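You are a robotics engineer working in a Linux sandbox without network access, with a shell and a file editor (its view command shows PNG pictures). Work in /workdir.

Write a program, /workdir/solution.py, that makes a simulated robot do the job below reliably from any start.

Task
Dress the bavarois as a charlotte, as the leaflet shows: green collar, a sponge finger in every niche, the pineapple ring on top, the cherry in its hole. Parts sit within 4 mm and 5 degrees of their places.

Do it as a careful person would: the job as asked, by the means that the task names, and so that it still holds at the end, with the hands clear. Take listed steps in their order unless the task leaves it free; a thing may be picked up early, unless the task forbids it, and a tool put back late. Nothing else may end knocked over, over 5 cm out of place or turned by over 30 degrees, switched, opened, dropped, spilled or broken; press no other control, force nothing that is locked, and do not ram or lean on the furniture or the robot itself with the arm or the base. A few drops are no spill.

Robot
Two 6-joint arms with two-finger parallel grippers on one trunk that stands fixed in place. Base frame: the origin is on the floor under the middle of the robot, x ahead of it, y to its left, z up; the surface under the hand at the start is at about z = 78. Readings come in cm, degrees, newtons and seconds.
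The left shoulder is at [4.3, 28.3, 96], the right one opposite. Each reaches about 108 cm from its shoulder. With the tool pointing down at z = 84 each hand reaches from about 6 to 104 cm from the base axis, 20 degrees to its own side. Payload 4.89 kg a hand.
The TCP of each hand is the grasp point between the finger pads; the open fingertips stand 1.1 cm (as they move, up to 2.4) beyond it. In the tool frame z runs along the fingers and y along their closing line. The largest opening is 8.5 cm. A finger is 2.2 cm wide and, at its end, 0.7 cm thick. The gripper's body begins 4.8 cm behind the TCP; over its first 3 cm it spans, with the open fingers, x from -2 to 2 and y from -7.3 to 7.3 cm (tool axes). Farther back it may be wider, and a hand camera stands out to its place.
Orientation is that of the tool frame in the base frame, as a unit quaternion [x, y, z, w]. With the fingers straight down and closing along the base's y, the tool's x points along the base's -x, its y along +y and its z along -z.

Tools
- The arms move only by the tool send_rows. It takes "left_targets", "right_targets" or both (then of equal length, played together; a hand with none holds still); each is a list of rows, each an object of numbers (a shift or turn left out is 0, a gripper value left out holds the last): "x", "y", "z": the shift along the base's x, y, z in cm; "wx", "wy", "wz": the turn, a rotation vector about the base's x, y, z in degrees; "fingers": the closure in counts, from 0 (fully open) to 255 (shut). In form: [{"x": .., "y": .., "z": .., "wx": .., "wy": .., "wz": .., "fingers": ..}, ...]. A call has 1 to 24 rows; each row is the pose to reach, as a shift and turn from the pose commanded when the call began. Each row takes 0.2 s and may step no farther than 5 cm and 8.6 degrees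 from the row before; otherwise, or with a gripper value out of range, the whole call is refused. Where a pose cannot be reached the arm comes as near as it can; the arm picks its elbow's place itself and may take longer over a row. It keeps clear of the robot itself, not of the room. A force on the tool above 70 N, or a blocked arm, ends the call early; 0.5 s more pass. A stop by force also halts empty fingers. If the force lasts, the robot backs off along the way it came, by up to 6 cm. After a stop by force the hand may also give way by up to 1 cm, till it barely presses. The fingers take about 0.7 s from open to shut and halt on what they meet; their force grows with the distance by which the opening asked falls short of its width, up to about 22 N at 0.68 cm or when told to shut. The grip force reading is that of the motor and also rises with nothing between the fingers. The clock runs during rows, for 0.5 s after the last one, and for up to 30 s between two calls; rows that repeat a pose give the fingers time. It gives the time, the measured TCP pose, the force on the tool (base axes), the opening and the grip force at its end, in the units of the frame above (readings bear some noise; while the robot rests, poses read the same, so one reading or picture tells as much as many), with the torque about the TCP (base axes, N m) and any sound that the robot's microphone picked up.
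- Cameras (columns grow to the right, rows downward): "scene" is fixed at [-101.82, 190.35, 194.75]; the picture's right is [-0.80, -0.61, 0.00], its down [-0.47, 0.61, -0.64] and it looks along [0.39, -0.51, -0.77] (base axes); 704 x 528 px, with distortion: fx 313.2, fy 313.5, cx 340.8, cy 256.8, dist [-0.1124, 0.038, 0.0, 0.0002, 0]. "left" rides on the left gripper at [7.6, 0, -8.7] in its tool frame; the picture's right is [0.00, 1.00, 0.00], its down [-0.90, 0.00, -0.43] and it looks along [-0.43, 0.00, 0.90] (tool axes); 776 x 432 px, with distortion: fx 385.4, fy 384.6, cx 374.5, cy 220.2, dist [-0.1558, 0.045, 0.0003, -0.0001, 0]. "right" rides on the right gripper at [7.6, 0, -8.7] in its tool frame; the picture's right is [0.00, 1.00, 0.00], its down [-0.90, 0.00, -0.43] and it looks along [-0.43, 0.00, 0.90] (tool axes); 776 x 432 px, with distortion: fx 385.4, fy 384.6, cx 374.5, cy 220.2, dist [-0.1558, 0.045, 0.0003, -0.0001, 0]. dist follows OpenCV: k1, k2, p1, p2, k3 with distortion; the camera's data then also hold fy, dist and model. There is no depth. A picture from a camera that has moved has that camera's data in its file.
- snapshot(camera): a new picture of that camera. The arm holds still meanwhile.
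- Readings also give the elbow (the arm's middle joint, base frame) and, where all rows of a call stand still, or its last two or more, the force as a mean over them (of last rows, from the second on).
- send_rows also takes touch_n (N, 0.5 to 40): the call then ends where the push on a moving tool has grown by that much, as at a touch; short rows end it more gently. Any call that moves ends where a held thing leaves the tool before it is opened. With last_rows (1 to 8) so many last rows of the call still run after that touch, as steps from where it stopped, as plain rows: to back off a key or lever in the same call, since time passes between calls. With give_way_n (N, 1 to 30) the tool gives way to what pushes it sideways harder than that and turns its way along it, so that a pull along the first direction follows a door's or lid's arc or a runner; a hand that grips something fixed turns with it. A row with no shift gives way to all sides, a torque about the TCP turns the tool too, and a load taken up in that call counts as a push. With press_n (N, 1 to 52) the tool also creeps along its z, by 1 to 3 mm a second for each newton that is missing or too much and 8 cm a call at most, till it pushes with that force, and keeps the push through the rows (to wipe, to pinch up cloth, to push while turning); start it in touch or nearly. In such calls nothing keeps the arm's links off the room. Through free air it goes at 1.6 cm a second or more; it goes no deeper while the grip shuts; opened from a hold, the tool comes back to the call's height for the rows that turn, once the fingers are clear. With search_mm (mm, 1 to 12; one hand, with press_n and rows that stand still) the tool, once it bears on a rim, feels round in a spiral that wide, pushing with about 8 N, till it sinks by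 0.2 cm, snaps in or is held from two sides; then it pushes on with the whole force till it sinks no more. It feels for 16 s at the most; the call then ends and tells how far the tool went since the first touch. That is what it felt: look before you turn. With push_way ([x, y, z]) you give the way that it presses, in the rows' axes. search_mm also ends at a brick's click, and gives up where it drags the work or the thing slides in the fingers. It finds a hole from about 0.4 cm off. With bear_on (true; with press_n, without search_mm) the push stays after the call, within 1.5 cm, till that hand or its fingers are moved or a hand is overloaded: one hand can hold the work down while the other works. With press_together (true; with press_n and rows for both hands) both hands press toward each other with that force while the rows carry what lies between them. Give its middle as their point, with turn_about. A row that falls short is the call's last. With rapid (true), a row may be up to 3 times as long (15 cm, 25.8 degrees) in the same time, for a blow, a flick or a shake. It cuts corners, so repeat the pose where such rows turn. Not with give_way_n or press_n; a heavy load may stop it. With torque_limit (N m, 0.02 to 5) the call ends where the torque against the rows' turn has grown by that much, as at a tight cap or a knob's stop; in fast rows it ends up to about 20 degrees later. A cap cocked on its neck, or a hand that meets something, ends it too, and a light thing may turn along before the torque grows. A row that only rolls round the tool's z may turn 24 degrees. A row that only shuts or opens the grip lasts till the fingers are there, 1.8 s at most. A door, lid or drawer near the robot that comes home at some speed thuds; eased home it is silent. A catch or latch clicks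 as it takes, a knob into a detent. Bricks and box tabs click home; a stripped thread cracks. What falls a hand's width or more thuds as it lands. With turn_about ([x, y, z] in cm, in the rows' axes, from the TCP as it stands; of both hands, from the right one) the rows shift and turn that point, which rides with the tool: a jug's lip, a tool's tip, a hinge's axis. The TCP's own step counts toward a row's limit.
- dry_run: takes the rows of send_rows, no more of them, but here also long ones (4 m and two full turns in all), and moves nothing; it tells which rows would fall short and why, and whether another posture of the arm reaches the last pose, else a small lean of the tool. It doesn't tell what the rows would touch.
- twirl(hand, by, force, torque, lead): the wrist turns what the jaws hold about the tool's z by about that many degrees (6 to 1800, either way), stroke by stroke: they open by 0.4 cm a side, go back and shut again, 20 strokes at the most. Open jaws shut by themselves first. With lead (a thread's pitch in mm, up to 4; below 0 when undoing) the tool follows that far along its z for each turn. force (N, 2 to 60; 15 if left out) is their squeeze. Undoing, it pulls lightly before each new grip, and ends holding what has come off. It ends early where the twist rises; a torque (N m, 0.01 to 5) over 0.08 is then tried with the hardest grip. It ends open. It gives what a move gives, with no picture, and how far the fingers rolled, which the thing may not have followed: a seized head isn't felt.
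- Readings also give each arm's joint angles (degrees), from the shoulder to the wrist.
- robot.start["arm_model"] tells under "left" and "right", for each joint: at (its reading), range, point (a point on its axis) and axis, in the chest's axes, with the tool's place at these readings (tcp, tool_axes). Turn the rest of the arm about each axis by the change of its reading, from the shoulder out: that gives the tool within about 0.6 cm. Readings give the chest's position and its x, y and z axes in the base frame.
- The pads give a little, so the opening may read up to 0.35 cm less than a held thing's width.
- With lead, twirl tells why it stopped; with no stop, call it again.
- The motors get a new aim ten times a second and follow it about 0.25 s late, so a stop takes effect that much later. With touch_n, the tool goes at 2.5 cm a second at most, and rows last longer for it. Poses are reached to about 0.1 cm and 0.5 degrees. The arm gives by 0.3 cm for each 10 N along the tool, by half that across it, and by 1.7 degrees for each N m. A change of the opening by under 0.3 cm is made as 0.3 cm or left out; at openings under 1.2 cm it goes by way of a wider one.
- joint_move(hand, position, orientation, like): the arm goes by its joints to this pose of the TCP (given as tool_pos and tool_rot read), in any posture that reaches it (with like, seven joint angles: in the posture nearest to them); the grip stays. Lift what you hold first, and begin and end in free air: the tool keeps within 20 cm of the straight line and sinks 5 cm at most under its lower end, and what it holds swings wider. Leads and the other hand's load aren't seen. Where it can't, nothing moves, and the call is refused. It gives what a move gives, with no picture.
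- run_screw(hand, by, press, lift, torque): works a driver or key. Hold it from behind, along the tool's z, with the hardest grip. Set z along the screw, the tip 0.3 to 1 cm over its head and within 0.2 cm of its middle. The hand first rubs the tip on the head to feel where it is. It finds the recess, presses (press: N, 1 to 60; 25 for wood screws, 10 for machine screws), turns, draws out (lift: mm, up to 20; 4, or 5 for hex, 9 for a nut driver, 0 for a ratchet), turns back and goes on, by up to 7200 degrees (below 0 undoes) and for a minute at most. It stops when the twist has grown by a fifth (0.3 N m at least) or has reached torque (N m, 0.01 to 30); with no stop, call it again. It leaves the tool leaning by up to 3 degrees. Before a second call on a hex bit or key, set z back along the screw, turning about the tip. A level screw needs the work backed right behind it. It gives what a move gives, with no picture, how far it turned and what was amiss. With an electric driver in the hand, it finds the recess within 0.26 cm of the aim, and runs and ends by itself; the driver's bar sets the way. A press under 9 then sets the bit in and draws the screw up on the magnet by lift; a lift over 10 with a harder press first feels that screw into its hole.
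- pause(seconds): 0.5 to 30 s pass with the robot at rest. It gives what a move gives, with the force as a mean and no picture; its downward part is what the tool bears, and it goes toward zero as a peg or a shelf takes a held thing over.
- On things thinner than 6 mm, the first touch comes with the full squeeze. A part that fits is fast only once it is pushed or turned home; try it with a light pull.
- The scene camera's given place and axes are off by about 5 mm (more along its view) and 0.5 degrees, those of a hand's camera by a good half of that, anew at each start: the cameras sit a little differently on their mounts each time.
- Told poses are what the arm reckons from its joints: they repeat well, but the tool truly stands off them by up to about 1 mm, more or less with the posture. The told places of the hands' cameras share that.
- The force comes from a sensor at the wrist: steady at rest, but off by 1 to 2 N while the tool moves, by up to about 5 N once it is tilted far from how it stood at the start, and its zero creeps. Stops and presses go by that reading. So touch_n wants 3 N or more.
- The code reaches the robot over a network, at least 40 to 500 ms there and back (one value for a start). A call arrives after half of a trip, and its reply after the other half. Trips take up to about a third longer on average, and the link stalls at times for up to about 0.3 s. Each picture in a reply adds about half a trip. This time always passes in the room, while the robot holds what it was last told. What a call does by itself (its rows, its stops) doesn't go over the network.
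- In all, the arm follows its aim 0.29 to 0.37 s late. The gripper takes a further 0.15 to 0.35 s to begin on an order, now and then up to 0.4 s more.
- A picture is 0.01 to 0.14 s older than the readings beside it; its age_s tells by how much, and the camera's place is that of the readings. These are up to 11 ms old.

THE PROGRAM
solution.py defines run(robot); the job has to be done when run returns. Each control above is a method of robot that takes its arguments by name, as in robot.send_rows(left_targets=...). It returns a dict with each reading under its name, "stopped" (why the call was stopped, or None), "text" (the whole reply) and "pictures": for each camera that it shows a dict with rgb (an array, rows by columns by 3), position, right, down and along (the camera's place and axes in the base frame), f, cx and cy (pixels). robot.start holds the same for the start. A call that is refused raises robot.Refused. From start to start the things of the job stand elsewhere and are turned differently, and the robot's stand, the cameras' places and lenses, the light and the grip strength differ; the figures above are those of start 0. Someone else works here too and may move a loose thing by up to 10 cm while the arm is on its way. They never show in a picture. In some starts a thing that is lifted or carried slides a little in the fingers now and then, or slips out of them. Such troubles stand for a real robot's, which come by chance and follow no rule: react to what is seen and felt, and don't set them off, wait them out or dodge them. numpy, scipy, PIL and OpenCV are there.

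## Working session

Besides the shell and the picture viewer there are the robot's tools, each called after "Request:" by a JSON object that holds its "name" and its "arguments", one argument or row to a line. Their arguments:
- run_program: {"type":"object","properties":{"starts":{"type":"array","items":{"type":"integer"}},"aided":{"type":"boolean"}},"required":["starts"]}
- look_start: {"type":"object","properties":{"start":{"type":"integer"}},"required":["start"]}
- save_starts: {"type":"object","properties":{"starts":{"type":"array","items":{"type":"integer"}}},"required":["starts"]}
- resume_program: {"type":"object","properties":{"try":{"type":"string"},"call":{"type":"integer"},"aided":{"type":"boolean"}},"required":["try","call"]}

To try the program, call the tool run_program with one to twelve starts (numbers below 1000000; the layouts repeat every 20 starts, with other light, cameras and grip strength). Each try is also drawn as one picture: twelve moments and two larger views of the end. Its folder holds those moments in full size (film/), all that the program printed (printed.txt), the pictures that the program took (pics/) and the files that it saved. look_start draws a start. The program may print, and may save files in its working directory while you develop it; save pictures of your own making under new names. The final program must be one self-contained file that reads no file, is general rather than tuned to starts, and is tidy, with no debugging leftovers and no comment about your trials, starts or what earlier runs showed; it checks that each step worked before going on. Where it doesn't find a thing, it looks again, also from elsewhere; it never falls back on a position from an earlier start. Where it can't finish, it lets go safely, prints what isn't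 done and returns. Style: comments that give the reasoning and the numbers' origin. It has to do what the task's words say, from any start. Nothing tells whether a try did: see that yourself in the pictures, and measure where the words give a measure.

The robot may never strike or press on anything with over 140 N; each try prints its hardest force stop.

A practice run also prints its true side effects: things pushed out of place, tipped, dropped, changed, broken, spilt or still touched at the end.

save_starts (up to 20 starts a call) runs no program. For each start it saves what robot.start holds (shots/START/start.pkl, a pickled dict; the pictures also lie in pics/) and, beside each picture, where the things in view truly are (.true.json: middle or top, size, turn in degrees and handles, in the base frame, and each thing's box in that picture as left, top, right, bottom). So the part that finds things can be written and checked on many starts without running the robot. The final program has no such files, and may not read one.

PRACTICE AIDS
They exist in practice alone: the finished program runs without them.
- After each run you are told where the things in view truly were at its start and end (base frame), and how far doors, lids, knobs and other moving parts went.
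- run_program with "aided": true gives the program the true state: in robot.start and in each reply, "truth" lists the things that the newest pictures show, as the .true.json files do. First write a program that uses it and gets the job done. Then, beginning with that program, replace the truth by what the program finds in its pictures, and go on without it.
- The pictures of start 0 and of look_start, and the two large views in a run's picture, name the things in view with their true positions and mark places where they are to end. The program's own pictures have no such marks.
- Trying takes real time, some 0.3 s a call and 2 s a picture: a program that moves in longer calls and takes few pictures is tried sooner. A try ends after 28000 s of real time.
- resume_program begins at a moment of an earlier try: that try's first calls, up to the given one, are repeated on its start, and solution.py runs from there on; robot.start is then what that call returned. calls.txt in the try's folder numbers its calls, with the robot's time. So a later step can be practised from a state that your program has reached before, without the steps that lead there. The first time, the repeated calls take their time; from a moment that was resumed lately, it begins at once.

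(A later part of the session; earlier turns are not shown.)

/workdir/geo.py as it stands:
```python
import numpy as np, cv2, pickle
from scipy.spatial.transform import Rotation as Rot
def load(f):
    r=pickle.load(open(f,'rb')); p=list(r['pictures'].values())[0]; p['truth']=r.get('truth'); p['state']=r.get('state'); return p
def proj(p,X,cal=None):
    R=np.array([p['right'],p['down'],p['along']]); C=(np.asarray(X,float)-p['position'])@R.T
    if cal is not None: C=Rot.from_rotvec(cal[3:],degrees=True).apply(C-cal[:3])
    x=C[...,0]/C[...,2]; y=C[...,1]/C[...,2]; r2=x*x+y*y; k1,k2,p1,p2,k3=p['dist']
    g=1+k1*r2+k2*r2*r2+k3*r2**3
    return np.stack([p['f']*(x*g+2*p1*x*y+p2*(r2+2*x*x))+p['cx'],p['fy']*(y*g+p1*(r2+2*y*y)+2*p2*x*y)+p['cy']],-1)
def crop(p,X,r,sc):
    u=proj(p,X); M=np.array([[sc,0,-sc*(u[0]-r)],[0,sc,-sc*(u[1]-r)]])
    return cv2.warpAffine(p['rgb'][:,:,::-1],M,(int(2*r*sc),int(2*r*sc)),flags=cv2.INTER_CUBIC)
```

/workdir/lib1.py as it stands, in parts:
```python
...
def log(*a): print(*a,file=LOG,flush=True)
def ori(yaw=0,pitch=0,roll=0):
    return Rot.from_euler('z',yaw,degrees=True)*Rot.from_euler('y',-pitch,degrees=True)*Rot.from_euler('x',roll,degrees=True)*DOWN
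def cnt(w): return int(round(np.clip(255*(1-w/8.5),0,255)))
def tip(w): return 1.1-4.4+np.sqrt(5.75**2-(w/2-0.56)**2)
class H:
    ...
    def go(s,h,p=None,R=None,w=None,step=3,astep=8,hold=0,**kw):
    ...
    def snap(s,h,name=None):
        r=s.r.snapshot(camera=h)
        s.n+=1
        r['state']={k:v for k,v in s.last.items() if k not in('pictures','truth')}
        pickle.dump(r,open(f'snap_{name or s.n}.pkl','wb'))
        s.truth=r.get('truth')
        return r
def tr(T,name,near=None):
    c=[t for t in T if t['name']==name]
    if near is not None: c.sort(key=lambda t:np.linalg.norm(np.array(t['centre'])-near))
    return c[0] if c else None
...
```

Request:
{"name": "run_program", "arguments": {
  "starts": [1,4,6,8,11,12],
  "aided": true
}}

```text
start 1: the program ran to its end; ended at 345 s after 191 calls; force stops 1, the hardest at 70 N; side effects: none; picture: runs/005_start1/film.png
truly, at the start (base frame, cm): bavarois dish middle [63.7, -2.9, 81.4], turned -93.0 degrees; sponge finger middle [57.4, 31.6, 83.0], turned -95.0 degrees; sponge finger middle [57.0, 27.1, 83.0], turned -95.0 degrees; sponge finger middle [56.6, 22.5, 83.0], turned -95.0 degrees; sponge finger middle [56.2, 17.9, 83.0], turned -95.0 degrees; sponge finger middle [55.8, 13.3, 83.0], turned -95.0 degrees; sponge finger middle [62.9, 31.2, 83.0], turned -95.0 degrees; sponge finger middle [62.5, 26.6, 83.0], turned -95.0 degrees; sponge finger middle [62.2, 22.0, 83.0], turned -95.0 degrees; sponge finger middle [61.8, 17.4, 83.0], turned -95.0 degrees; sponge finger middle [61.4, 12.8, 83.0], turned -95.0 degrees; green collar middle [56.5, -42.1, 80.1], turned -37.0 degrees; pineapple ring middle [62.6, -21.7, 79.6], turned -96.0 degrees; cocktail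 cherry middle [46.2, 2.8, 79.0], turned -44.0 degrees; biscuit holder middle [59.4, 22.2, 79.5], turned -95.0 degrees; garnish board middle [58.2, -30.1, 78.5], turned -96.0 degrees
truly, at the end (base frame, cm): bavarois dish middle [63.7, -2.9, 81.4], turned -93.0 degrees; sponge finger middle [66.7, -7.7, 83.1], turned -147.0 degrees; sponge finger middle [69.2, -1.5, 83.1], turned -75.0 degrees; sponge finger middle [64.0, 2.9, 83.1], turned -3.0 degrees; sponge finger middle [58.2, -0.8, 83.1], turned -111.0 degrees; sponge finger middle [60.0, -7.3, 83.1], turned -39.0 degrees; sponge finger middle [63.4, -8.7, 83.1], turned -3.0 degrees; sponge finger middle [69.0, -4.9, 83.1], turned -111.0 degrees; sponge finger middle [67.3, 1.5, 83.1], turned -39.0 degrees; sponge finger middle [60.6, 2.0, 83.1], turned -147.0 degrees; sponge finger middle [58.1, -4.4, 83.1], turned -75.0 degrees; green collar middle [56.4, -42.2, 80.1], turned -37.0 degrees; pineapple ring middle [63.7, -2.9, 85.4], turned -97.0 degrees; cocktail cherry middle [63.7, -3.0, 85.9], turned -44.0 degrees; leaflet middle [85.5, -1.5, 91.3], turned -90.0 degrees; biscuit holder middle [59.4, 22.2, 79.5], turned -95.0 degrees
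truly, parts that move: blender speed dial turns from 0 (shut) to 135 (open) degrees: 0 at the start, 0 to 0 on the way, 0 at the end; kitchen scale tare button slides from 0 (shut) to 2 (open) mm: -0 at the start, -0 to -0 on the way, -0 at the end

start 4: the program ran to its end; ended at 343 s after 190 calls; force stops 0; side effects: none; picture: runs/005_start4/film.png
truly, at the start (base frame, cm): bavarois dish middle [58.5, -6.5, 81.4], turned -90.0 degrees; sponge finger middle [51.7, 26.7, 83.0], turned -90.0 degrees; sponge finger middle [51.7, 22.1, 83.0], turned -90.0 degrees; sponge finger middle [51.7, 17.5, 83.0], turned -90.0 degrees; sponge finger middle [51.7, 12.9, 83.0], turned -90.0 degrees; sponge finger middle [51.7, 8.3, 83.0], turned -90.0 degrees; sponge finger middle [57.3, 26.7, 83.0], turned -90.0 degrees; sponge finger middle [57.3, 22.1, 83.0], turned -90.0 degrees; sponge finger middle [57.3, 17.5, 83.0], turned -90.0 degrees; sponge finger middle [57.3, 12.9, 83.0], turned -90.0 degrees; sponge finger middle [57.3, 8.3, 83.0], turned -90.0 degrees; green collar middle [47.6, -37.4, 80.1], turned 180.0 degrees; pineapple ring middle [54.9, -24.0, 79.6], turned 95.0 degrees; cocktail cherry middle [46.5, -10.7, 79.0], turned 55.0 degrees; biscuit holder middle [54.5, 17.5, 79.5], turned -90.0 degrees; leaflet middle [80.5, -6.5, 91.3], turned -90.0 degrees
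truly, at the end (base frame, cm): bavarois dish middle [58.5, -6.5, 81.4], turned -90.0 degrees; sponge finger middle [61.8, -11.1, 83.1], turned -144.0 degrees; sponge finger middle [64.0, -4.6, 83.1], turned -72.0 degrees; sponge finger middle [55.1, -1.8, 83.1], turned -144.0 degrees; sponge finger middle [53.0, -8.3, 83.1], turned -72.0 degrees; sponge finger middle [55.2, -11.1, 83.1], turned -36.0 degrees; sponge finger middle [58.5, -12.2, 83.1], turned -180.0 degrees; sponge finger middle [63.9, -8.3, 83.1], turned -108.0 degrees; sponge finger middle [61.8, -1.8, 83.1], turned -36.0 degrees; sponge finger middle [58.5, -0.7, 83.1], turned 180.0 degrees; sponge finger middle [52.9, -4.7, 83.1], turned -108.0 degrees; green collar middle [58.5, -6.5, 81.9], turned -179.0 degrees; pineapple ring middle [58.5, -6.5, 85.5], turned 98.0 degrees; cocktail cherry middle [58.5, -6.5, 85.9], turned 56.0 degrees; leaflet middle [80.5, -6.5, 91.3], turned -90.0 degrees; biscuit holder middle [54.5, 17.5, 79.5], turned -90.0 degrees
truly, parts that move: kitchen scale tare button slides from 0 (shut) to 2 (open) mm: -0 at the start, -0 to -0 on the way, -0 at the end

start 6: the program ran to its end; ended at 340 s after 184 calls; force stops 0; side effects: none; picture: runs/005_start6/film.png
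truly, at the start (base frame, cm): bavarois dish middle [56.9, 4.4, 81.4], turned -88.0 degrees; sponge finger middle [51.9, 36.4, 83.0], turned -91.0 degrees; sponge finger middle [51.8, 31.8, 83.0], turned -91.0 degrees; sponge finger middle [51.8, 27.2, 83.0], turned -91.0 degrees; sponge finger middle [51.7, 22.6, 83.0], turned -91.0 degrees; sponge finger middle [51.6, 18.0, 83.0], turned -91.0 degrees; sponge finger middle [57.5, 36.3, 83.0], turned -91.0 degrees; sponge finger middle [57.4, 31.7, 83.0], turned -91.0 degrees; sponge finger middle [57.4, 27.1, 83.0], turned -91.0 degrees; sponge finger middle [57.3, 22.5, 83.0], turned -91.0 degrees; sponge finger middle [57.2, 17.9, 83.0], turned -91.0 degrees; green collar middle [59.1, -32.4, 80.1], turned -135.0 degrees; pineapple ring middle [60.8, -13.2, 79.6], turned -47.0 degrees; cocktail cherry middle [42.8, 8.0, 79.0], turned -83.0 degrees; biscuit holder middle [54.6, 27.2, 79.5], turned -91.0 degrees; kitchen scale tare button middle [70.4, 31.5, 79.9], slid to -0.0 (shut 0.0, open 0.2)
truly, at the end (base frame, cm): bavarois dish middle [56.9, 4.6, 81.4], turned -88.0 degrees; sponge finger middle [60.3, 0.1, 83.1], turned -142.0 degrees; sponge finger middle [62.3, 6.5, 83.1], turned -70.0 degrees; sponge finger middle [56.6, 10.4, 83.1], turned -178.0 degrees; sponge finger middle [51.3, 6.1, 83.1], turned -106.0 degrees; sponge finger middle [53.7, -0.2, 83.1], turned -34.0 degrees; sponge finger middle [57.1, -1.1, 83.1], turned -178.0 degrees; sponge finger middle [62.4, 3.0, 83.1], turned -106.0 degrees; sponge finger middle [60.1, 9.3, 83.1], turned -34.0 degrees; sponge finger middle [53.3, 9.1, 83.1], turned -142.0 degrees; sponge finger middle [51.5, 2.7, 83.1], turned -70.0 degrees;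 green collar middle [56.8, 4.6, 81.9], turned -133.0 degrees; pineapple ring middle [56.9, 4.6, 85.5], turned -47.0 degrees; cocktail cherry middle [56.9, 4.6, 85.9], turned -81.0 degrees; leaflet middle [80.5, 3.5, 91.3], turned -90.0 degrees; biscuit holder middle [54.6, 27.2, 79.5], turned -91.0 degrees
truly, parts that move: kitchen scale tare button slides from 0 (shut) to 2 (open) mm: -0 at the start, -0 to -0 on the way, -0 at the end; blender speed dial turns from 0 (shut) to 135 (open) degrees: 0 at the start, 0 to 0 on the way, 0 at the end

start 8: the program ran to its end; ended at 385 s after 184 calls; force stops 0; side effects: none; picture: runs/005_start8/film.png
truly, at the start (base frame, cm): bavarois dish middle [63.3, -11.7, 81.4], turned -88.0 degrees; sponge finger middle [56.7, 21.7, 83.0], turned -90.0 degrees; sponge finger middle [56.7, 17.1, 83.0], turned -90.0 degrees; sponge finger middle [56.7, 12.5, 83.0], turned -90.0 degrees; sponge finger middle [56.7, 7.9, 83.0], turned -90.0 degrees; sponge finger middle [56.7, 3.3, 83.0], turned -90.0 degrees; sponge finger middle [62.3, 21.7, 83.0], turned -90.0 degrees; sponge finger middle [62.3, 17.1, 83.0], turned -90.0 degrees; sponge finger middle [62.3, 12.5, 83.0], turned -90.0 degrees; sponge finger middle [62.3, 7.9, 83.0], turned -90.0 degrees; sponge finger middle [62.3, 3.3, 83.0], turned -90.0 degrees; green collar middle [66.1, -45.5, 80.1], turned 101.0 degrees; pineapple ring middle [67.9, -28.9, 79.6], turned -119.0 degrees; cocktail cherry middle [49.8, -14.6, 79.0], turned 148.0 degrees; garnish board middle [61.5, -38.6, 78.5], turned -84.0 degrees; biscuit holder middle [59.5, 12.5, 79.5], turned -90.0 degrees
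truly, at the end (base frame, cm): bavarois dish middle [63.3, -11.5, 81.4], turned -88.0 degrees; sponge finger middle [68.8, -13.1, 83.1], turned -106.0 degrees; sponge finger middle [66.5, -6.8, 83.1], turned -34.0 degrees; sponge finger middle [59.7, -6.9, 83.1], turned -142.0 degrees; sponge finger middle [57.9, -13.5, 83.1], turned -70.0 degrees; sponge finger middle [60.0, -16.2, 83.1], turned -34.0 degrees; sponge finger middle [63.4, -17.3, 83.1], turned -178.0 degrees; sponge finger middle [66.8, -16.0, 83.1], turned -142.0 degrees; sponge finger middle [68.6, -9.6, 83.1], turned -70.0 degrees; sponge finger middle [63.1, -5.7, 83.1], turned -178.0 degrees; sponge finger middle [57.7, -9.9, 83.1], turned -106.0 degrees; green collar middle [63.3, -11.6, 81.9], turned 103.0 degrees; pineapple ring middle [63.3, -11.5, 85.5], turned -119.0 degrees; cocktail cherry middle [52.3, -20.8, 79.0], turned 159.0 degrees; leaflet middle [84.8, -10.6, 91.3], turned -90.0 degrees; biscuit holder middle [59.5, 12.5, 79.5], turned -90.0 degrees
truly, parts that move: kitchen scale tare button slides from 0 (shut) to 2 (open) mm: -0 at the start, -0 to -0 on the way, -0 at the end

start 11: the program ran to its end; ended at 313 s after 185 calls; force stops 0; side effects: charlotte cherry broken; picture: runs/005_start11/film.png
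truly, at the start (base frame, cm): bavarois dish middle [63.7, -16.2, 81.4], turned -81.0 degrees; sponge finger middle [56.1, 16.6, 83.0], turned -87.0 degrees; sponge finger middle [56.4, 12.0, 83.0], turned -87.0 degrees; sponge finger middle [56.6, 7.4, 83.0], turned -87.0 degrees; sponge finger middle [56.9, 2.8, 83.0], turned -87.0 degrees; sponge finger middle [57.1, -1.7, 83.0], turned -87.0 degrees; sponge finger middle [61.7, 16.9, 83.0], turned -87.0 degrees; sponge finger middle [62.0, 12.3, 83.0], turned -87.0 degrees; sponge finger middle [62.2, 7.7, 83.0], turned -87.0 degrees; sponge finger middle [62.5, 3.2, 83.0], turned -87.0 degrees; sponge finger middle [62.7, -1.4, 83.0], turned -87.0 degrees; green collar middle [64.2, -52.3, 80.1], turned 107.0 degrees; pineapple ring middle [55.4, -33.5, 79.6], turned 169.0 degrees; cocktail cherry middle [48.1, -17.2, 79.0], turned 50.0 degrees; biscuit holder middle [59.4, 7.6, 79.5], turned -87.0 degrees; kitchen scale tare button middle [75.4, 11.5, 79.9], slid to -0.0 (shut 0.0, open 0.2)
truly, at the end (base frame, cm): bavarois dish middle [63.7, -16.2, 81.4], turned -81.0 degrees; sponge finger middle [62.7, -10.5, 83.1], turned -171.0 degrees; sponge finger middle [57.9, -15.3, 83.1], turned -99.0 degrees; sponge finger middle [61.2, -21.3, 83.1], turned -27.0 degrees; sponge finger middle [67.8, -20.3, 83.1], turned -135.0 degrees; sponge finger middle [64.6, -22.0, 83.1], turned -171.0 degrees; sponge finger middle [68.8, -13.6, 83.1], turned -63.0 degrees; sponge finger middle [66.4, -11.1, 83.1], turned -27.0 degrees; sponge finger middle [59.5, -12.1, 83.1], turned -135.0 degrees; sponge finger middle [58.6, -18.9, 83.1], turned -63.0 degrees; sponge finger middle [69.4, -17.1, 83.1], turned -99.0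 degrees; green collar middle [63.8, -16.3, 81.9], turned 116.0 degrees; pineapple ring middle [63.7, -16.2, 85.5], turned 168.0 degrees; cocktail cherry middle [48.1, -17.1, 79.0], turned 50.0 degrees; leaflet middle [85.5, -16.5, 91.3], turned -90.0 degrees; biscuit holder middle [59.4, 7.6, 79.5], turned -87.0 degrees
truly, parts that move: kitchen scale tare button slides from 0 (shut) to 2 (open) mm: -0 at the start, -0 to -0 on the way, -0 at the end; blender speed dial turns from 0 (shut) to 135 (open) degrees: 0 at the start, 0 to 0 on the way, 0 at the end

start 12: the program ran to its end; ended at 374 s after 184 calls; force stops 0; side effects: none; picture: runs/005_start12/film.png
truly, at the start (base frame, cm): bavarois dish middle [62.2, -10.0, 81.4], turned -88.0 degrees; sponge finger middle [56.7, 21.7, 83.0], turned -90.0 degrees; sponge finger middle [56.7, 17.1, 83.0], turned -90.0 degrees; sponge finger middle [56.7, 12.5, 83.0], turned -90.0 degrees; sponge finger middle [56.7, 7.9, 83.0], turned -90.0 degrees; sponge finger middle [56.7, 3.3, 83.0], turned -90.0 degrees; sponge finger middle [62.3, 21.7, 83.0], turned -90.0 degrees; sponge finger middle [62.3, 17.1, 83.0], turned -90.0 degrees; sponge finger middle [62.3, 12.5, 83.0], turned -90.0 degrees; sponge finger middle [62.3, 7.9, 83.0], turned -90.0 degrees; sponge finger middle [62.3, 3.3, 83.0], turned -90.0 degrees; green collar middle [65.5, -54.2, 79.8], turned -178.0 degrees; pineapple ring middle [67.3, -38.8, 79.6], turned -21.0 degrees; cocktail cherry middle [48.8, -8.1, 79.0], turned -101.0 degrees; biscuit holder middle [59.5, 12.5, 79.5], turned -90.0 degrees; kitchen scale tare button middle [75.4, 16.5, 79.9], slid to -0.0 (shut 0.0, open 0.2)
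truly, at the end (base frame, cm): bavarois dish middle [62.2, -9.8, 81.4], turned -88.0 degrees; sponge finger middle [67.8, -11.3, 83.1], turned -106.0 degrees; sponge finger middle [65.5, -5.1, 83.1], turned -34.0 degrees; sponge finger middle [58.7, -5.3, 83.1], turned -142.0 degrees; sponge finger middle [56.7, -11.7, 83.1], turned -70.0 degrees; sponge finger middle [59.0, -14.6, 83.1], turned -34.0 degrees; sponge finger middle [62.4, -15.6, 83.1], turned -178.0 degrees; sponge finger middle [65.7, -14.3, 83.1], turned -142.0 degrees; sponge finger middle [67.5, -7.8, 83.1], turned -70.0 degrees; sponge finger middle [62.0, -4.0, 83.1], turned -178.0 degrees; sponge finger middle [56.6, -8.2, 83.1], turned -106.0 degrees; green collar middle [62.2, -9.9, 81.9], turned -176.0 degrees; pineapple ring middle [62.2, -9.7, 85.5], turned -21.0 degrees; cocktail cherry middle [62.2, -9.7, 85.9], turned -100.0 degrees; leaflet middle [84.7, -10.7, 91.3], turned -89.0 degrees; biscuit holder middle [59.5, 12.5, 79.5], turned -90.0 degrees
truly, parts that move: kitchen scale tare button slides from 0 (shut) to 2 (open) mm: -0 at the start, -0 to -0 on the way, -0 at the end; blender speed dial turns from 0 (shut) to 135 (open) degrees: 0 at the start, 0 to 0 on the way, 0 at the end; pulse button slides from 0 (shut) to 3 (open) mm: -0 at the start, -0 to -0 on the way, -0 at the end
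```

```bash
cd /workdir; s(){ sed 's/  */ /g; s/the commanded pose now.*got//; s/the force on the tool changed by as much as was asked/touch/' | cut -c1-230; }; echo 1; head -12 runs/005_start1/log.txt | s; for n in 8 11; do echo $n; tail -13 runs/005_start$n/log.txt | s; done; echo; grep -h 'MOVED\|heard' runs/005_*/log.txt | s; for n in 8; do grep '##' runs/005_start$n/log.txt | head -32 | s; done
```

```text
1
go l [ 42. 30. 106.] err [-0.01 0. -0.01] [-0.1 -0.1 0. ] F [-0.4, 1.0, -0.6] w None 8.52 0.0 
go r [ 56.5 -49. 96. ] err [-0.04 -0.02 0.01] [0.5 0.1 0.1] F [0.1, -0.3, -0.1] w 2.4 2.36 0.1 
go r [ 56.5 -49. 87.54] err [ 0.02 -0.02 -0.03] [-0.1 0. 0.1] F [-0.1, -0.3, -0.1] w None 2.36 0.2 
go r [ 56.5 -49. 82.54] err [ 0. -0.02 0.02] [-0.1 -0.1 0.1] F [0.2, 0.1, 0.1] w None 2.36 0.0 
go r [ 56.5 -49. 82.54] err [ 0. -0.02 0.02] [-0.1 -0.1 0.1] F [0.1, 0.1, 0.2] w 0 0.24 23.2 
go r [ 56.5 -49. 92.54] err [-0.03 0.01 -3.58] [-0.2 -0.2 0.1] F [-0.1, -0.3, -0.2] w None 0.0 22.3 stopped in row 5 (right hand): the held thing left the tool; the commanded pose is now the measured one 
## lift green collar [0.1 6.8 8.8] tilt 0 yaw -37.0 0.0 22.3
go r [63.34 -9.79 91.34] err [0. 0. 0.] [-0.2 0.1 0.3] F [-0.3, -0.3, 0.0] w None 0.0 22.9 
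## hover green collar [ 5.4 -32.7 11.4] tilt 0 yaw -37.0 0.0 22.9
go r [66.99 9.86 92.99] err [ 0.02 -0.06 0. ] [-0.1 0.1 0.3] F [-0.1, -0.7, -0.1] w None 0.0 23.0 
go r [70.64 29.51 94.64] err [-1.46 -7.66 -0.66] [ 0.5 -0.1 -0.1] F [-0.1, -0.4, -0.2] w None 0.0 22.5 
go r [70.64 29.41 92.84] err [-1.53 -7.6 -0.71] [ 0.5 -0.1 -0.1] F [-0.1, -0.2, 0.6] w None 0.0 22.7 
8
go l [ 42. 32. 104.] err [ 0. -0.05 -0.02] [0.1 0. 0.1] F [0.7, -0.5, -0.3] w None 1.65 0.1 
go r [ 49.8 -14.6 96. ] err [0.05 0. 0.01] [-0.5 0. -0.5] F [0.3, 0.5, 0.4] w 3.6 3.65 0.0 
go r [ 49.8 -14.6 86.07] err [ 0.03 -0.04 0.01] [-0.3 0. -0.5] F [0.7, 0.6, 0.6] w None 3.65 0.1 
go r [ 49.8 -14.6 81.07] err [ 0.06 -0.04 0.02] [-0.3 0. -0.5] F [0.4, 0.5, 0.7] w None 3.65 0.0 
go r [ 49.8 -14.6 81.07] err [ 0.06 -0.04 0.02] [-0.3 -0.1 -0.5] F [0.5, 0.7, 0.7] w 1.9 1.85 0.0 
go r [ 49.8 -14.6 93.07] err [ 0. -0.07 -0.06] [-0.3 -0.1 -0.5] F [0.6, 0.5, 0.2] w None 1.85 0.1 
## lift cocktail cherry [-2.5 -6. 14.1] tilt 0 yaw 159.0 1.85 0.1
go r [ 63.3 -11.5 92.97] err [0.07 0. 0.03] [-0.3 0. -0.5] F [0.2, 0.8, 0.2] w None 1.85 0.1 
## hover cocktail cherry [11. -9.3 14.1] tilt 0 yaw 159.0 1.85 0.1
go r [ 63.3 -11.5 88.27] err [0.03 0. 0.23] [-0.3 0. -0.5] F [0.0, 0.2, 1.6] w None 1.85 0.0 stopped in row 16 (right hand): touch;  
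go r [ 63.33 -11.5 88.5 ] err [0. 0. 0.01] [-0. -0.1 0. ] F [0.2, 0.5, 0.7] w 3 3.05 0.0 
go r [ 63.3 -11.5 94.97] err [ 0.02 -0.01 0.01] [-0. -0.1 0. ] F [0.9, 0.9, -0.1] w None 3.05 0.1 
## ('cocktail cherry', [52.3, -20.8, 79.0], 159.0, 0) ('bavarois dish', [63.3, -11.5, 81.4], -88.0, 0)
11
go l [ 42. 32. 104.] err [ 0.01 0.08 -0.06] [-0.1 0.2 -0.1] F [0.4, -0.3, 0.0] w None 1.78 0.0 
go r [ 48.1 -17.2 96. ] err [-0.11 0.05 0.02] [ 0. -0.1 0.3] F [0.1, 0.1, -0.5] w 3.6 3.63 0.1 
go r [ 48.1 -17.2 86.07] err [-0.09 0.01 -0.01] [ 0.1 -0.1 0.3] F [-0.6, 0.0, 0.6] w None 3.63 0.0 
go r [ 48.1 -17.2 81.07] err [-0.05 0.04 -0.02] [ 0.1 -0.1 0.3] F [1.0, 0.7, 0.6] w None 3.63 0.0 
go r [ 48.1 -17.2 81.07] err [-0.05 0.04 -0.01] [ 0.1 -0.1 0.3] F [1.0, 0.2, 0.8] w 1.9 2.85 0.0 stopped in row 3 (right hand): the held thing left the tool; the commanded pose is now the measured one 
go r [ 48.1 -17.2 93.07] err [-0.01 0. 0.01] [0. 0. 0.] F [0.7, -0.3, 0.0] w None 1.96 0.1 
## lift cocktail cherry [ 0. 0.1 14.1] tilt 0 yaw 50.0 1.96 0.1
go r [ 63.7 -16.2 92.97] err [-0.03 0. -0.01] [-0. 0.1 0. ] F [0.4, -0.3, 0.4] w None 1.96 0.2 
## hover cocktail cherry [15.6 -0.8 14. ] tilt 0 yaw 50.0 1.96 0.2
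go r [ 63.7 -16.2 88.27] err [0.02 0.01 0.22] [0. 0. 0.] F [0.5, -0.6, 0.6] w None 1.96 0.1 stopped in row 16 (right hand): touch;  
go r [ 63.72 -16.19 88.49] err [0. 0. 0.] [0. 0. 0.] F [0.7, -0.1, 0.1] w 3 3.03 0.0 
go r [ 63.7 -16.2 94.97] err [-0.02 -0.02 -0.01] [0. 0. 0.] F [-0.3, -0.5, 0.4] w None 3.03 0.1 
## ('cocktail cherry', [48.1, -17.1, 79.0], 50.0, 0) ('bavarois dish', [63.7, -16.2, 81.4], -81.0, 0)

!!MOVED ('pineapple ring', [62.6, -21.7, 79.6], -96.0, 0) ('pineapple ring', [63.0, -22.7, 79.5], -96.0, 0) 43.9
!!MOVED ('pineapple ring', [54.9, -24.0, 79.6], 95.0, 0) ('pineapple ring', [51.4, -26.9, 79.6], 97.0, 0) 31.3
!!MOVED ('pineapple ring', [51.4, -26.9, 79.6], 97.0, 0) ('pineapple ring', [50.7, -27.5, 79.6], 97.0, 0) 34.7
## lift green collar [0. 6.9 2.5] tilt 0 yaw 101.0 0.33 25.1
## hover green collar [0.1 6.9 2.5] tilt 0 yaw 103.0 0.33 25.0
## down* green collar [-0. 6.8 2.5] tilt 0 yaw 103.0 0.33 24.8
## ('green collar', [63.3, -11.6, 81.9], 103.0, 0) ('bavarois dish', [63.3, -11.5, 81.4], -88.0, 0)
## lift pineapple ring [-0. -0.1 1.1] tilt 0 yaw -119.0 7.2 3.4
## hover pineapple ring [-0. 0. 1.2] tilt 0 yaw -119.0 7.2 3.9
## ('pineapple ring', [63.3, -11.5, 85.5], -119.0, 0) ('bavarois dish', [63.3, -11.5, 81.4], -88.0, 0)
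## pre [62.3 21.7 83. ] ('sponge finger', [62.3, 21.7, 83.0], -90.0, 0)
## lift* sponge finger [ 0.1 -0. 4.9] tilt 0 yaw -90.0 1.2 5.6
## hover sponge finger [-0. 0. 4.8] tilt 0 yaw -178.0 1.2 5.1
## low* sponge finger [0. 0. 4.9] tilt 0 yaw -178.0 1.2 5.9
## down* sponge finger [ 0.1 -0. 4.8] tilt 0 yaw -178.0 1.2 5.5
## put 0 left [-0.1 -0.1 -0.1] 0 0 [78.9, 87.4] ('bavarois dish', [63.3, -11.5, 81.4], -88.0, 0)
## pre [62.3 17.1 83. ] ('sponge finger', [62.3, 17.1, 83.0], -90.0, 0)
## lift* sponge finger [0. 0. 4.8] tilt 0 yaw -90.0 1.2 6.7
## hover sponge finger [-0. 0. 5.2] tilt 1 yaw -142.0 1.2 6.3
## low* sponge finger [-0. 0. 5.1] tilt 0 yaw -142.0 1.2 7.2
## down* sponge finger [ 0. -0. 5.1] tilt 1 yaw -142.0 1.2 6.9
## put 1 left [-0. 0. -0.1] 0 0 [78.9, 87.4] ('bavarois dish', [63.3, -11.5, 81.4], -88.0, 0)
## pre [56.7 21.7 83. ] ('sponge finger', [56.7, 21.7, 83.0], -90.0, 0)
## lift* sponge finger [ 0. -0. 4.9] tilt 0 yaw -90.0 1.2 6.6
## hover sponge finger [0. 0. 4.9] tilt 0 yaw -106.0 1.2 6.6
## low* sponge finger [0. 0. 4.8] tilt 0 yaw -106.0 1.2 7.2
## down* sponge finger [0.1 0. 4.8] tilt 0 yaw -106.0 1.2 7.5
## put 2 left [-0. -0. -0.1] 0 0 [78.9, 87.4] ('bavarois dish', [63.3, -11.5, 81.4], -88.0, 0)
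## pre [62.3 12.5 83. ] ('sponge finger', [62.3, 12.5, 83.0], -90.0, 0)
## lift* sponge finger [-0. 0. 4.9] tilt 0 yaw -90.0 1.2 7.1
## hover sponge finger [-0. 0. 4.9] tilt 0 yaw -70.0 1.2 7.3
## low* sponge finger [-0.1 0. 4.9] tilt 0 yaw -70.0 1.2 6.8
## down* sponge finger [-0.1 -0. 4.8] tilt 0 yaw -70.0 1.2 6.6
## put 3 left [-0.1 -0.1 -0.1] 0 0 [78.9, 87.4] ('bavarois dish', [63.3, -11.5, 81.4], -88.0, 0)
## pre [56.7 17.1 83. ] ('sponge finger', [56.7, 17.1, 83.0], -90.0, 0)
```

```bash
cd /workdir; s(){ sed 's/  */ /g; s/the commanded pose now.*got//; s/the force on the tool changed by as much as was asked/touch/' | cut -c1-230; }; sed -n 13,16p runs/005_start1/log.txt | s;  for n in 1 4 6 8 11 12; do echo == $n; grep 'hover\|## lift [gpc]\|## (' runs/005_start$n/log.txt | s | grep -v 'sponge finger \[-\?0\.1\? -\?0\.1\? 4\.[89]\] tilt 0' | cut -c1-150; grep '## put' runs/005_start$n/log.txt | s | awk -F']' '{split($2,a," "); printf "%s/%s ", a[1],a[2]}'; echo;  grep 'stopped' runs/005_start$n/log.txt | s | grep -v touch; grep -A1 'hover sponge' runs/005_start$n/log.txt | grep stopped | s; done; python3 - <<'E'
import re
for n in (8,12):
  for l in open(f'/workdir/runs/005_start{n}/log.txt'):
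    m=re.search(r'F \[(.*?)\]',l)
    if m and max(abs(float(x)) for x in m.group(1).split(','))>2.5: print(n,l[:160].strip())
import pickle,glob,os
for n in (8,12):
  o=None
  for name in ['c0','c1','c2','c5','r0','r1','r2','r3']+[f'f{k}{j}' for k in range(10) for j in (0,2,5)]+['k0','k1','k2','k4']:
    r=pickle.load(open(f'/workdir/runs/005_start{n}/snap_{name}.pkl','rb'))
    t=[t['centre'] for t in r['truth'] if t['name']=='leaflet']
    if t and t[0]!=o: o=t[0]; print(n,name,o,r['state']['left_tool_pos'],r['state']['left_joint angles'])
E
```

```text
## down* green collar [ 9.3 -64.7 11.5] tilt 0 yaw -37.0 0.0 22.7
go r [70.64 29.41 92.84] err [-1.53 -7.6 -0.71] [ 0.5 -0.1 -0.1] F [0.0, 0.0, 0.4] w 1.25 1.21 0.1 
go r [70.64 29.21 93.14] err [-1.49 -7.65 -0.69] [ 0.5 -0.1 -0.1] F [-0.4, 0.0, 0.0] w None 1.21 0.1 
go r [ 70.64 29.21 104.14] err [-1.66 -7.79 -8.29] [ 0.7 -0.4 -0.1] F [-0.2, 0.1, -0.6] w None 1.21 0.3 
== 1
## lift green collar [0.1 6.8 8.8] tilt 0 yaw -37.0 0.0 22.3
## hover green collar [ 5.4 -32.7 11.4] tilt 0 yaw -37.0 0.0 22.9
## ('green collar', [56.4, -42.2, 80.1], -37.0, 0) ('bavarois dish', [63.7, -2.9, 81.4], -93.0, 0)
## lift pineapple ring [-0. 0. 1.3] tilt 0 yaw -97.0 7.12 4.4
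## hover pineapple ring [0. 0.1 1.3] tilt 0 yaw -97.0 7.12 4.4
## ('pineapple ring', [63.7, -2.9, 85.4], -97.0, 0) ('bavarois dish', [63.7, -2.9, 81.4], -93.0, 0)
## hover sponge finger [ 0. -0. 4.9] tilt 1 yaw -3.0 1.21 6.0
## hover sponge finger [ 0.1 -0.1 4.9] tilt 0 yaw -147.0 1.21 6.2
## hover sponge finger [-0. -0.1 4.8] tilt 1 yaw -75.0 1.21 6.6
## hover sponge finger [-0.1 -0.1 4.9] tilt 1 yaw -39.0 1.21 6.6
## hover sponge finger [-0.1 -0. 4.9] tilt 1 yaw -147.0 1.21 6.6
## hover sponge finger [0. 0.1 4.9] tilt 1 yaw -111.0 1.21 5.9
## hover sponge finger [ 0.1 -0. 4.9] tilt 0 yaw -39.0 1.21 6.8
## lift cocktail cherry [-0. -0.1 2.1] tilt 1 yaw -44.0 2.04 4.0
## hover cocktail cherry [-0. -0.1 2.1] tilt 1 yaw -44.0 2.04 3.5
## ('cocktail cherry', [63.7, -3.0, 85.9], -44.0, 0) ('bavarois dish', [63.7, -2.9, 81.4], -93.0, 0)
0/0 0/0 0/0 0/0 0/0 0/0 0/0 0/0 0/0 0/0 
go r [ 56.5 -49. 92.54] err [-0.03 0.01 -3.58] [-0.2 -0.2 0.1] F [-0.1, -0.3, -0.2] w None 0.0 22.3 stopped in row 5 (right hand): the held thing left the tool; the commanded pose is now the measured one 
go r [ 62.6 -21.7 85.72] err [-1.23 -7.71 -5.21] [ 2.1 -1.1 0.1] F [0.7, -1.5, 5.4] w None 8.48 0.0 stopped in row 4 (right hand): the force on the tool passed its limit at 70 N (the readings are from after the stop); the commande
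go r [ 63. -22.4 80.62] err [-0.01 -0.07 0.11] [-0.5 0. 0.1] F [-0.1, -0.3, 0.3] w 7.0 7.89 2.1 stopped in row 3 (right hand): the held thing left the tool; the commanded pose is now the measured one 
== 4
## lift green collar [0. 6.8 2.4] tilt 0 yaw -180.0 0.32 21.3
## hover green collar [0. 6.8 2.5] tilt 0 yaw -179.0 0.32 21.3
## ('green collar', [58.5, -6.5, 81.9], -179.0, 0) ('bavarois dish', [58.5, -6.5, 81.4], -90.0, 0)
## lift pineapple ring [ 0. -0.1 1.1] tilt 0 yaw 98.0 7.16 2.3
## hover pineapple ring [-0. -0. 1.2] tilt 0 yaw 98.0 7.16 3.2
## ('pineapple ring', [58.5, -6.5, 85.5], 98.0, 0) ('bavarois dish', [58.5, -6.5, 81.4], -90.0, 0)
## hover sponge finger [ 0. -0.1 5. ] tilt 0 yaw -180.0 1.19 5.7
## hover sponge finger [ 0.1 -0. 4.9] tilt 1 yaw -144.0 1.19 5.2
## hover sponge finger [ 0.1 -0. 5. ] tilt 1 yaw -108.0 1.19 5.5
## hover sponge finger [-0. 0. 5.] tilt 0 yaw -72.0 1.19 6.0
## hover sponge finger [0. 0.1 4.9] tilt 1 yaw -36.0 1.19 6.1
## hover sponge finger [ 0. -0.1 4.9] tilt 1 yaw -108.0 1.19 5.5
## hover sponge finger [ 0.1 -0.1 5. ] tilt 1 yaw -72.0 1.19 6.1
## hover sponge finger [-0.1 0. 5. ] tilt 0 yaw -36.0 1.19 5.7
## lift cocktail cherry [ 0. -0. 2.1] tilt 1 yaw 55.0 2.09 2.9
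## hover cocktail cherry [ 0. -0.1 2.1] tilt 1 yaw 55.0 2.09 2.7
## ('cocktail cherry', [58.5, -6.5, 85.9], 56.0, 0) ('bavarois dish', [58.5, -6.5, 81.4], -90.0, 0)
0/0 0/0 0/0 0/0 0/0 0/0 0/0 0/0 0/0 0/0 
== 6
## lift green collar [0. 6.9 2.5] tilt 0 yaw -134.0 0.32 18.9
## hover green collar [-0. 6.8 2.4] tilt 0 yaw -132.0 0.32 19.3
## ('green collar', [56.8, 4.6, 81.9], -133.0, 0) ('bavarois dish', [56.9, 4.6, 81.4], -88.0, 0)
## lift pineapple ring [0.1 0.1 1.1] tilt 0 yaw -47.0 7.12 1.6
## hover pineapple ring [0. 0. 1.2] tilt 0 yaw -47.0 7.12 1.7
## ('pineapple ring', [56.9, 4.6, 85.5], -47.0, 0) ('bavarois dish', [56.9, 4.6, 81.4], -88.0, 0)
## hover sponge finger [0. 0.1 4.9] tilt 1 yaw -178.0 1.2 5.0
## hover sponge finger [ 0. -0. 5.3] tilt 0 yaw -142.0 1.2 4.9
## hover sponge finger [-0.1 0. 4.9] tilt 1 yaw -106.0 1.2 5.0
## hover sponge finger [ 0. -0. 4.9] tilt 0 yaw -106.0 1.2 5.3
## hover sponge finger [0.1 0. 5. ] tilt 0 yaw -34.0 1.2 5.3
## lift cocktail cherry [-0. -0. 2.1] tilt 1 yaw -83.0 2.08 2.6
## hover cocktail cherry [-0.1 -0. 2. ] tilt 1 yaw -83.0 2.08 2.8
## ('cocktail cherry', [56.9, 4.6, 85.9], -81.0, 0) ('bavarois dish', [56.9, 4.6, 81.4], -88.0, 0)
0/0 0/0 0/0 0/0 0/0 0/0 0/0 0/0 0/0 0/0 
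== 8
## lift green collar [0. 6.9 2.5] tilt 0 yaw 101.0 0.33 25.1
## hover green collar [0.1 6.9 2.5] tilt 0 yaw 103.0 0.33 25.0
## ('green collar', [63.3, -11.6, 81.9], 103.0, 0) ('bavarois dish', [63.3, -11.5, 81.4], -88.0, 0)
## lift pineapple ring [-0. -0.1 1.1] tilt 0 yaw -119.0 7.2 3.4
## hover pineapple ring [-0. 0. 1.2] tilt 0 yaw -119.0 7.2 3.9
## ('pineapple ring', [63.3, -11.5, 85.5], -119.0, 0) ('bavarois dish', [63.3, -11.5, 81.4], -88.0, 0)
## hover sponge finger [-0. 0. 5.2] tilt 1 yaw -142.0 1.2 6.3
## hover sponge finger [0. 0.1 5.3] tilt 0 yaw -34.0 1.2 6.9
## hover sponge finger [-0. 0. 5.3] tilt 0 yaw -178.0 1.2 6.8
## hover sponge finger [-0. 0. 4.9] tilt 1 yaw -142.0 1.2 7.5
## hover sponge finger [-0. 0. 5.1] tilt 0 yaw -106.0 1.2 6.7
## hover sponge finger [-0. -0.1 5.1] tilt 0 yaw -34.0 1.2 6.6
## lift cocktail cherry [-2.5 -6. 14.1] tilt 0 yaw 159.0 1.85 0.1
## hover cocktail cherry [11. -9.3 14.1] tilt 0 yaw 159.0 1.85 0.1
## ('cocktail cherry', [52.3, -20.8, 79.0], 159.0, 0) ('bavarois dish', [63.3, -11.5, 81.4], -88.0, 0)
0/0 0/0 0/0 0/0 0/0 0/0 0/0 0/0 0/0 0/0 
== 11
## lift green collar [0. 6.9 2.4] tilt 0 yaw 107.0 0.33 40.1
## hover green collar [0. 6.9 2.5] tilt 0 yaw 116.0 0.33 40.5
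## ('green collar', [63.8, -16.3, 81.9], 116.0, 0) ('bavarois dish', [63.7, -16.2, 81.4], -81.0, 0)
## lift pineapple ring [-0. 0. 1.1] tilt 0 yaw 168.0 7.07 2.4
## hover pineapple ring [ 0. -0. 1.2] tilt 0 yaw 168.0 7.07 2.7
## ('pineapple ring', [63.7, -16.2, 85.5], 168.0, 0) ('bavarois dish', [63.7, -16.2, 81.4], -81.0, 0)
## hover sponge finger [ 0. -0.1 5. ] tilt 1 yaw -171.0 1.18 10.1
## hover sponge finger [ 0. -0. 4.9] tilt 1 yaw -135.0 1.18 5.2
## hover sponge finger [-0. -0.1 5.1] tilt 0 yaw -99.0 1.18 9.2
## hover sponge finger [ 0.1 -0.1 4.9] tilt 0 yaw -135.0 1.18 10.2
## hover sponge finger [0. 0. 4.9] tilt 1 yaw -99.0 1.18 18.3
## lift cocktail cherry [ 0. 0.1 14.1] tilt 0 yaw 50.0 1.96 0.1
## hover cocktail cherry [15.6 -0.8 14. ] tilt 0 yaw 50.0 1.96 0.2
## ('cocktail cherry', [48.1, -17.1, 79.0], 50.0, 0) ('bavarois dish', [63.7, -16.2, 81.4], -81.0, 0)
0/0 0/0 0/0 0/0 0/0 0/0 0/0 0/0 0/0 0/0 
go r [ 48.1 -17.2 81.07] err [-0.05 0.04 -0.01] [ 0.1 -0.1 0.3] F [1.0, 0.2, 0.8] w 1.9 2.85 0.0 stopped in row 3 (right hand): the held thing left the tool; the commanded pose is now the measured one 
== 12
## lift green collar [-0.1 7. 2.6] tilt 2 yaw -178.0 0.32 18.8
## hover green collar [-0. 6.9 2.7] tilt 2 yaw -176.0 0.32 18.4
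## ('green collar', [62.2, -9.9, 81.9], -176.0, 0) ('bavarois dish', [62.2, -9.8, 81.4], -88.0, 0)
## lift pineapple ring [-0. 0.1 1.3] tilt 0 yaw -21.0 7.16 2.1
## hover pineapple ring [-0. 0.1 1.2] tilt 0 yaw -21.0 7.16 2.7
## ('pineapple ring', [62.2, -9.7, 85.5], -21.0, 0) ('bavarois dish', [62.2, -9.8, 81.4], -88.0, 0)
## hover sponge finger [-0. 0. 5.1] tilt 0 yaw -106.0 1.2 5.1
## hover sponge finger [-0. -0.1 5.1] tilt 0 yaw -34.0 1.2 5.4
## hover sponge finger [-0. -0.1 4.9] tilt 1 yaw -142.0 1.2 5.2
## hover sponge finger [-0. 0.1 5. ] tilt 0 yaw -106.0 1.2 5.1
## hover sponge finger [ 0. -0. 5.] tilt 0 yaw -70.0 1.2 5.4
## hover sponge finger [ 0. -0.1 4.9] tilt 0 yaw -34.0 1.2 5.2
## lift cocktail cherry [-0.1 0. 2.1] tilt 0 yaw -101.0 1.96 0.7
## hover cocktail cherry [0. 0. 2.1] tilt 0 yaw -101.0 1.96 0.8
## ('cocktail cherry', [62.2, -9.7, 85.9], -100.0, 0) ('bavarois dish', [62.2, -9.8, 81.4], -88.0, 0)
0/0 0/0 0/0 0/0 0/0 0/0 0/0 0/0 0/0 0/0 
go r [48.8 -8.1 81.07] err [0.01 0. 0.02] [-0.1 0.2 0.1] F [-0.6, 0.4, 0.2] w 1.9 2.84 0.0 stopped in row 3 (right hand): the held thing left the tool; the commanded pose is now the measured one 
8 c2 [84.8, -10.6, 91.3] [41.98, 30.0, 105.98] [-2.3, -18.1, 0.0, 117.2, 99.1, 90.0, -2.3]
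12 c2 [84.7, -10.7, 91.3] [42.0, 29.97, 105.95] [-2.2, -18.1, 0.0, 117.3, 99.2, 90.0, -2.2]
```

```bash
cd /workdir; for n in 11 8 12; do echo $n; grep -A3 ' w 1.0 ' runs/005_start$n/log.txt | grep '^go' | sed 's/.* w //' | cut -c1-40 | awk '{printf "%s %s|", $2,$3} NR%3==0{print ""}' | tr '\n' ' '; echo; done; tail -14 runs/005_start11/calls.txt | tr '\n' ';'; python3 - <<'E'
from geo import *
import pickle
def rect(p,z,x0,x1,y0,y1,S):
    X,Y=np.meshgrid(np.arange(x1,x0,-1/S),np.arange(y1,y0,-1/S),indexing='ij'); u=proj(p,np.stack([X,Y,0*X+z],-1)).astype(np.float32)
    return cv2.remap(p['rgb'][:,:,::-1],u[...,0],u[...,1],cv2.INTER_LINEAR)
st=pickle.load(open('shots/8/start.pkl','rb'))
a=rect(st['pictures']['right'],78,70,80,-40,-20,20); b=rect(load('runs/005_start8/snap_r2.pkl'),78,70,80,-40,-20,20)
c=np.hstack([crop(load(f'runs/005_start{n}/snap_{k}.pkl'),P,50,2) for n,k,P in ((11,'k0',[48.1,-17.2,79]),(11,'k1',[48.1,-17.2,79]),(12,'k1',[48.8,-8.1,91]),(4,'k1',[46.5,-10.7,91]))])
cv2.imwrite('a.png',np.vstack([np.hstack([a,b]),c]))
E
```

```text
11
1.18 10.1|1.18 10.4|1.18 10.1| 1.18 5.8|1.18 5.4|1.18 5.2| 1.18 9.5|1.18 9.1|1.18 9.2| 1.18 10.2|1.18 10.2|1.18 10.5| 1.18 18.3|1.18 18.8|1.18 18.0| 1.18 6.7|1.18 6.3|1.18 5.9| 1.18 9.9|1.18 9.7|1.18 10.2| 1.18 18.0|1.18 18.0|1.18 18.3| 1.18 6.6|1.18 6.4|1.18 6.5| 1.18 9.8|1.18 9.7|1.18 9.7| 
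8
1.2 5.4|1.2 5.6|1.2 5.1| 1.2 6.7|1.2 6.7|1.2 6.3| 1.2 6.4|1.2 6.6|1.2 6.6| 1.2 7.5|1.2 7.1|1.2 7.3| 1.2 6.9|1.2 7.4|1.2 6.9| 1.2 6.8|1.2 7.2|1.2 6.8| 1.2 7.0|1.2 6.7|1.2 7.5| 1.2 7.5|1.2 6.8|1.2 6.7| 1.2 7.1|1.2 7.5|1.2 7.3| 1.2 7.0|1.2 7.7|1.2 6.6| 
12
1.2 3.3|1.2 3.5|1.2 3.7| 1.2 4.3|1.2 4.6|1.2 4.8| 1.2 5.1|1.2 4.8|1.2 5.1| 1.2 4.7|1.2 5.3|1.2 5.0| 1.2 4.8|1.2 4.8|1.2 5.4| 1.2 4.9|1.2 4.7|1.2 5.8| 1.2 5.4|1.2 5.3|1.2 5.2| 1.2 5.3|1.2 5.0|1.2 5.1| 1.2 5.6|1.2 4.8|1.2 5.4| 1.2 5.2|1.2 5.4|1.2 5.2| 
172 292.9 s send_rows;173 295.1 s send_rows;174 296.6 s send_rows;175 296.6 s snapshot;176 299.3 s send_rows;177 301.5 s send_rows;178 304.0 s send_rows;179 304.0 s snapshot;180 305.9 s send_rows;181 305.9 s snapshot;182 310.0 s send_rows;183 311.6 s send_rows;184 313.3 s send_rows;185 313.3 s snapshot;
```

View /workdir/a.png

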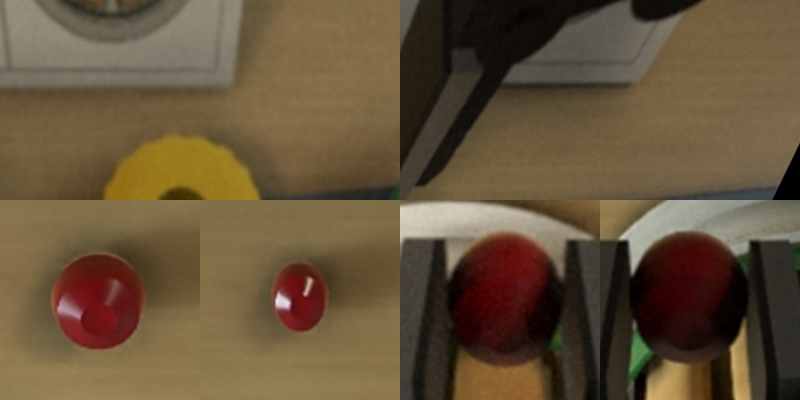

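```bash
cd /workdir; cat > ex5.py <<'E'
def run(robot):
    h=H(robot); T=robot.start['truth']
    def f(hand,ws,pause=0):
        t=h.last['time_s']; L=h.last=robot.send_rows(**{hand+'_targets':[{'fingers':cnt(w)} for w in ws]})
        s=f"{ws[-1]}:{L[hand+'_width']}/{L[hand+'_finger_force']}({L['time_s']-t:.1f}{'!' if L['stopped'] else ''})"
        if pause: L=h.last=robot.pause(seconds=pause); s+=f"~{L[hand+'_width']}/{L[hand+'_finger_force']}"
        return s
    L='left'; fi=[t for t in T if t['name']=='sponge finger'][2]; P=np.array(fi['centre']); g=np.array([0,0,4.25-1.8+tip(1.2)])
    h.go(L,P+g+[0,0,8],ori(fi['yaw']),w=2.4); h.go(L,P+g,step=1.5)
    for name,seq in dict(A=[[2.4],[1.1]],B=[[2.4],[1.45],[1.1]],C=[[1.6],[1.05]],D=[[2.4],[2,1.7,1.4,1.05]],E=[[2.4],[1.0]],F=[[1.5],[1.15]]).items():
        for k in range(4): log(name,*[f(L,ws) for ws in seq[:-1]],f(L,seq[-1],0.5))
    f(L,[2.4]); h.go(L,P+g+[0,0,12]); h.go(L,[42,30,104],ori())
    R='right'; P=np.array(tr(T,'cocktail cherry')['centre']); g=np.array([0,0,-0.35+tip(2.2)])
    h.go(R,P+g+[0,0,12],w=3.6); h.go(R,P+g,step=2)
    for name,seq in dict(B=[[3.6],[2.4],[2.05]],C=[[2.5],[2.0]],A=[[3.6],[2.05]],E=[[3.6],[1.9]],G=[[3.6],[1.9,1.9,1.9]]).items():
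        for k in range(4): log(name,*[f(R,ws) for ws in seq[:-1]],f(R,seq[-1],0.5))
        f(R,[3.6]); h.snap(R,name)
E
cat lib1.py ex5.py > solution.py
```

```text
(no output)
```

Request:
{"name": "run_program", "arguments": {
  "starts": [11],
  "aided": true
}}

```text
start 11: the program ran to its end; ended at 192 s after 157 calls; force stops 0; side effects: charlotte cherry broken; picture: runs/006_start11/film.png
truly, at the start (base frame, cm): bavarois dish middle [63.7, -16.2, 81.4], turned -81.0 degrees; sponge finger middle [56.1, 16.6, 83.0], turned -87.0 degrees; sponge finger middle [56.4, 12.0, 83.0], turned -87.0 degrees; sponge finger middle [56.6, 7.4, 83.0], turned -87.0 degrees; sponge finger middle [56.9, 2.8, 83.0], turned -87.0 degrees; sponge finger middle [57.1, -1.7, 83.0], turned -87.0 degrees; sponge finger middle [61.7, 16.9, 83.0], turned -87.0 degrees; sponge finger middle [62.0, 12.3, 83.0], turned -87.0 degrees; sponge finger middle [62.2, 7.7, 83.0], turned -87.0 degrees; sponge finger middle [62.5, 3.2, 83.0], turned -87.0 degrees; sponge finger middle [62.7, -1.4, 83.0], turned -87.0 degrees; green collar middle [64.2, -52.3, 80.1], turned 107.0 degrees; pineapple ring middle [55.4, -33.5, 79.6], turned 169.0 degrees; cocktail cherry middle [48.1, -17.2, 79.0], turned 50.0 degrees; biscuit holder middle [59.4, 7.6, 79.5], turned -87.0 degrees; kitchen scale tare button middle [75.4, 11.5, 79.9], slid to -0.0 (shut 0.0, open 0.2)
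truly, at the end (base frame, cm): bavarois dish middle [63.7, -16.2, 81.4], turned -81.0 degrees; sponge finger middle [56.1, 16.6, 83.0], turned -87.0 degrees; sponge finger middle [56.4, 12.0, 83.0], turned -87.0 degrees; sponge finger middle [56.7, 7.4, 83.0], turned -87.0 degrees; sponge finger middle [56.9, 2.8, 83.0], turned -87.0 degrees; sponge finger middle [57.1, -1.7, 83.0], turned -87.0 degrees; sponge finger middle [61.7, 16.9, 83.0], turned -87.0 degrees; sponge finger middle [62.0, 12.3, 83.0], turned -87.0 degrees; sponge finger middle [62.2, 7.7, 83.0], turned -87.0 degrees; sponge finger middle [62.5, 3.2, 83.0], turned -87.0 degrees; sponge finger middle [62.7, -1.4, 83.0], turned -87.0 degrees; green collar middle [64.2, -52.3, 80.1], turned 107.0 degrees; pineapple ring middle [55.4, -33.5, 79.6], turned 169.0 degrees; cocktail cherry middle [48.1, -17.2, 79.0], turned 50.0 degrees; biscuit holder middle [59.4, 7.6, 79.5], turned -87.0 degrees; garnish board middle [59.1, -44.9, 78.5], turned -100.0 degrees
truly, parts that move: kitchen scale tare button slides from 0 (shut) to 2 (open) mm: -0 at the start, -0 to -0 on the way, -0 at the end
```

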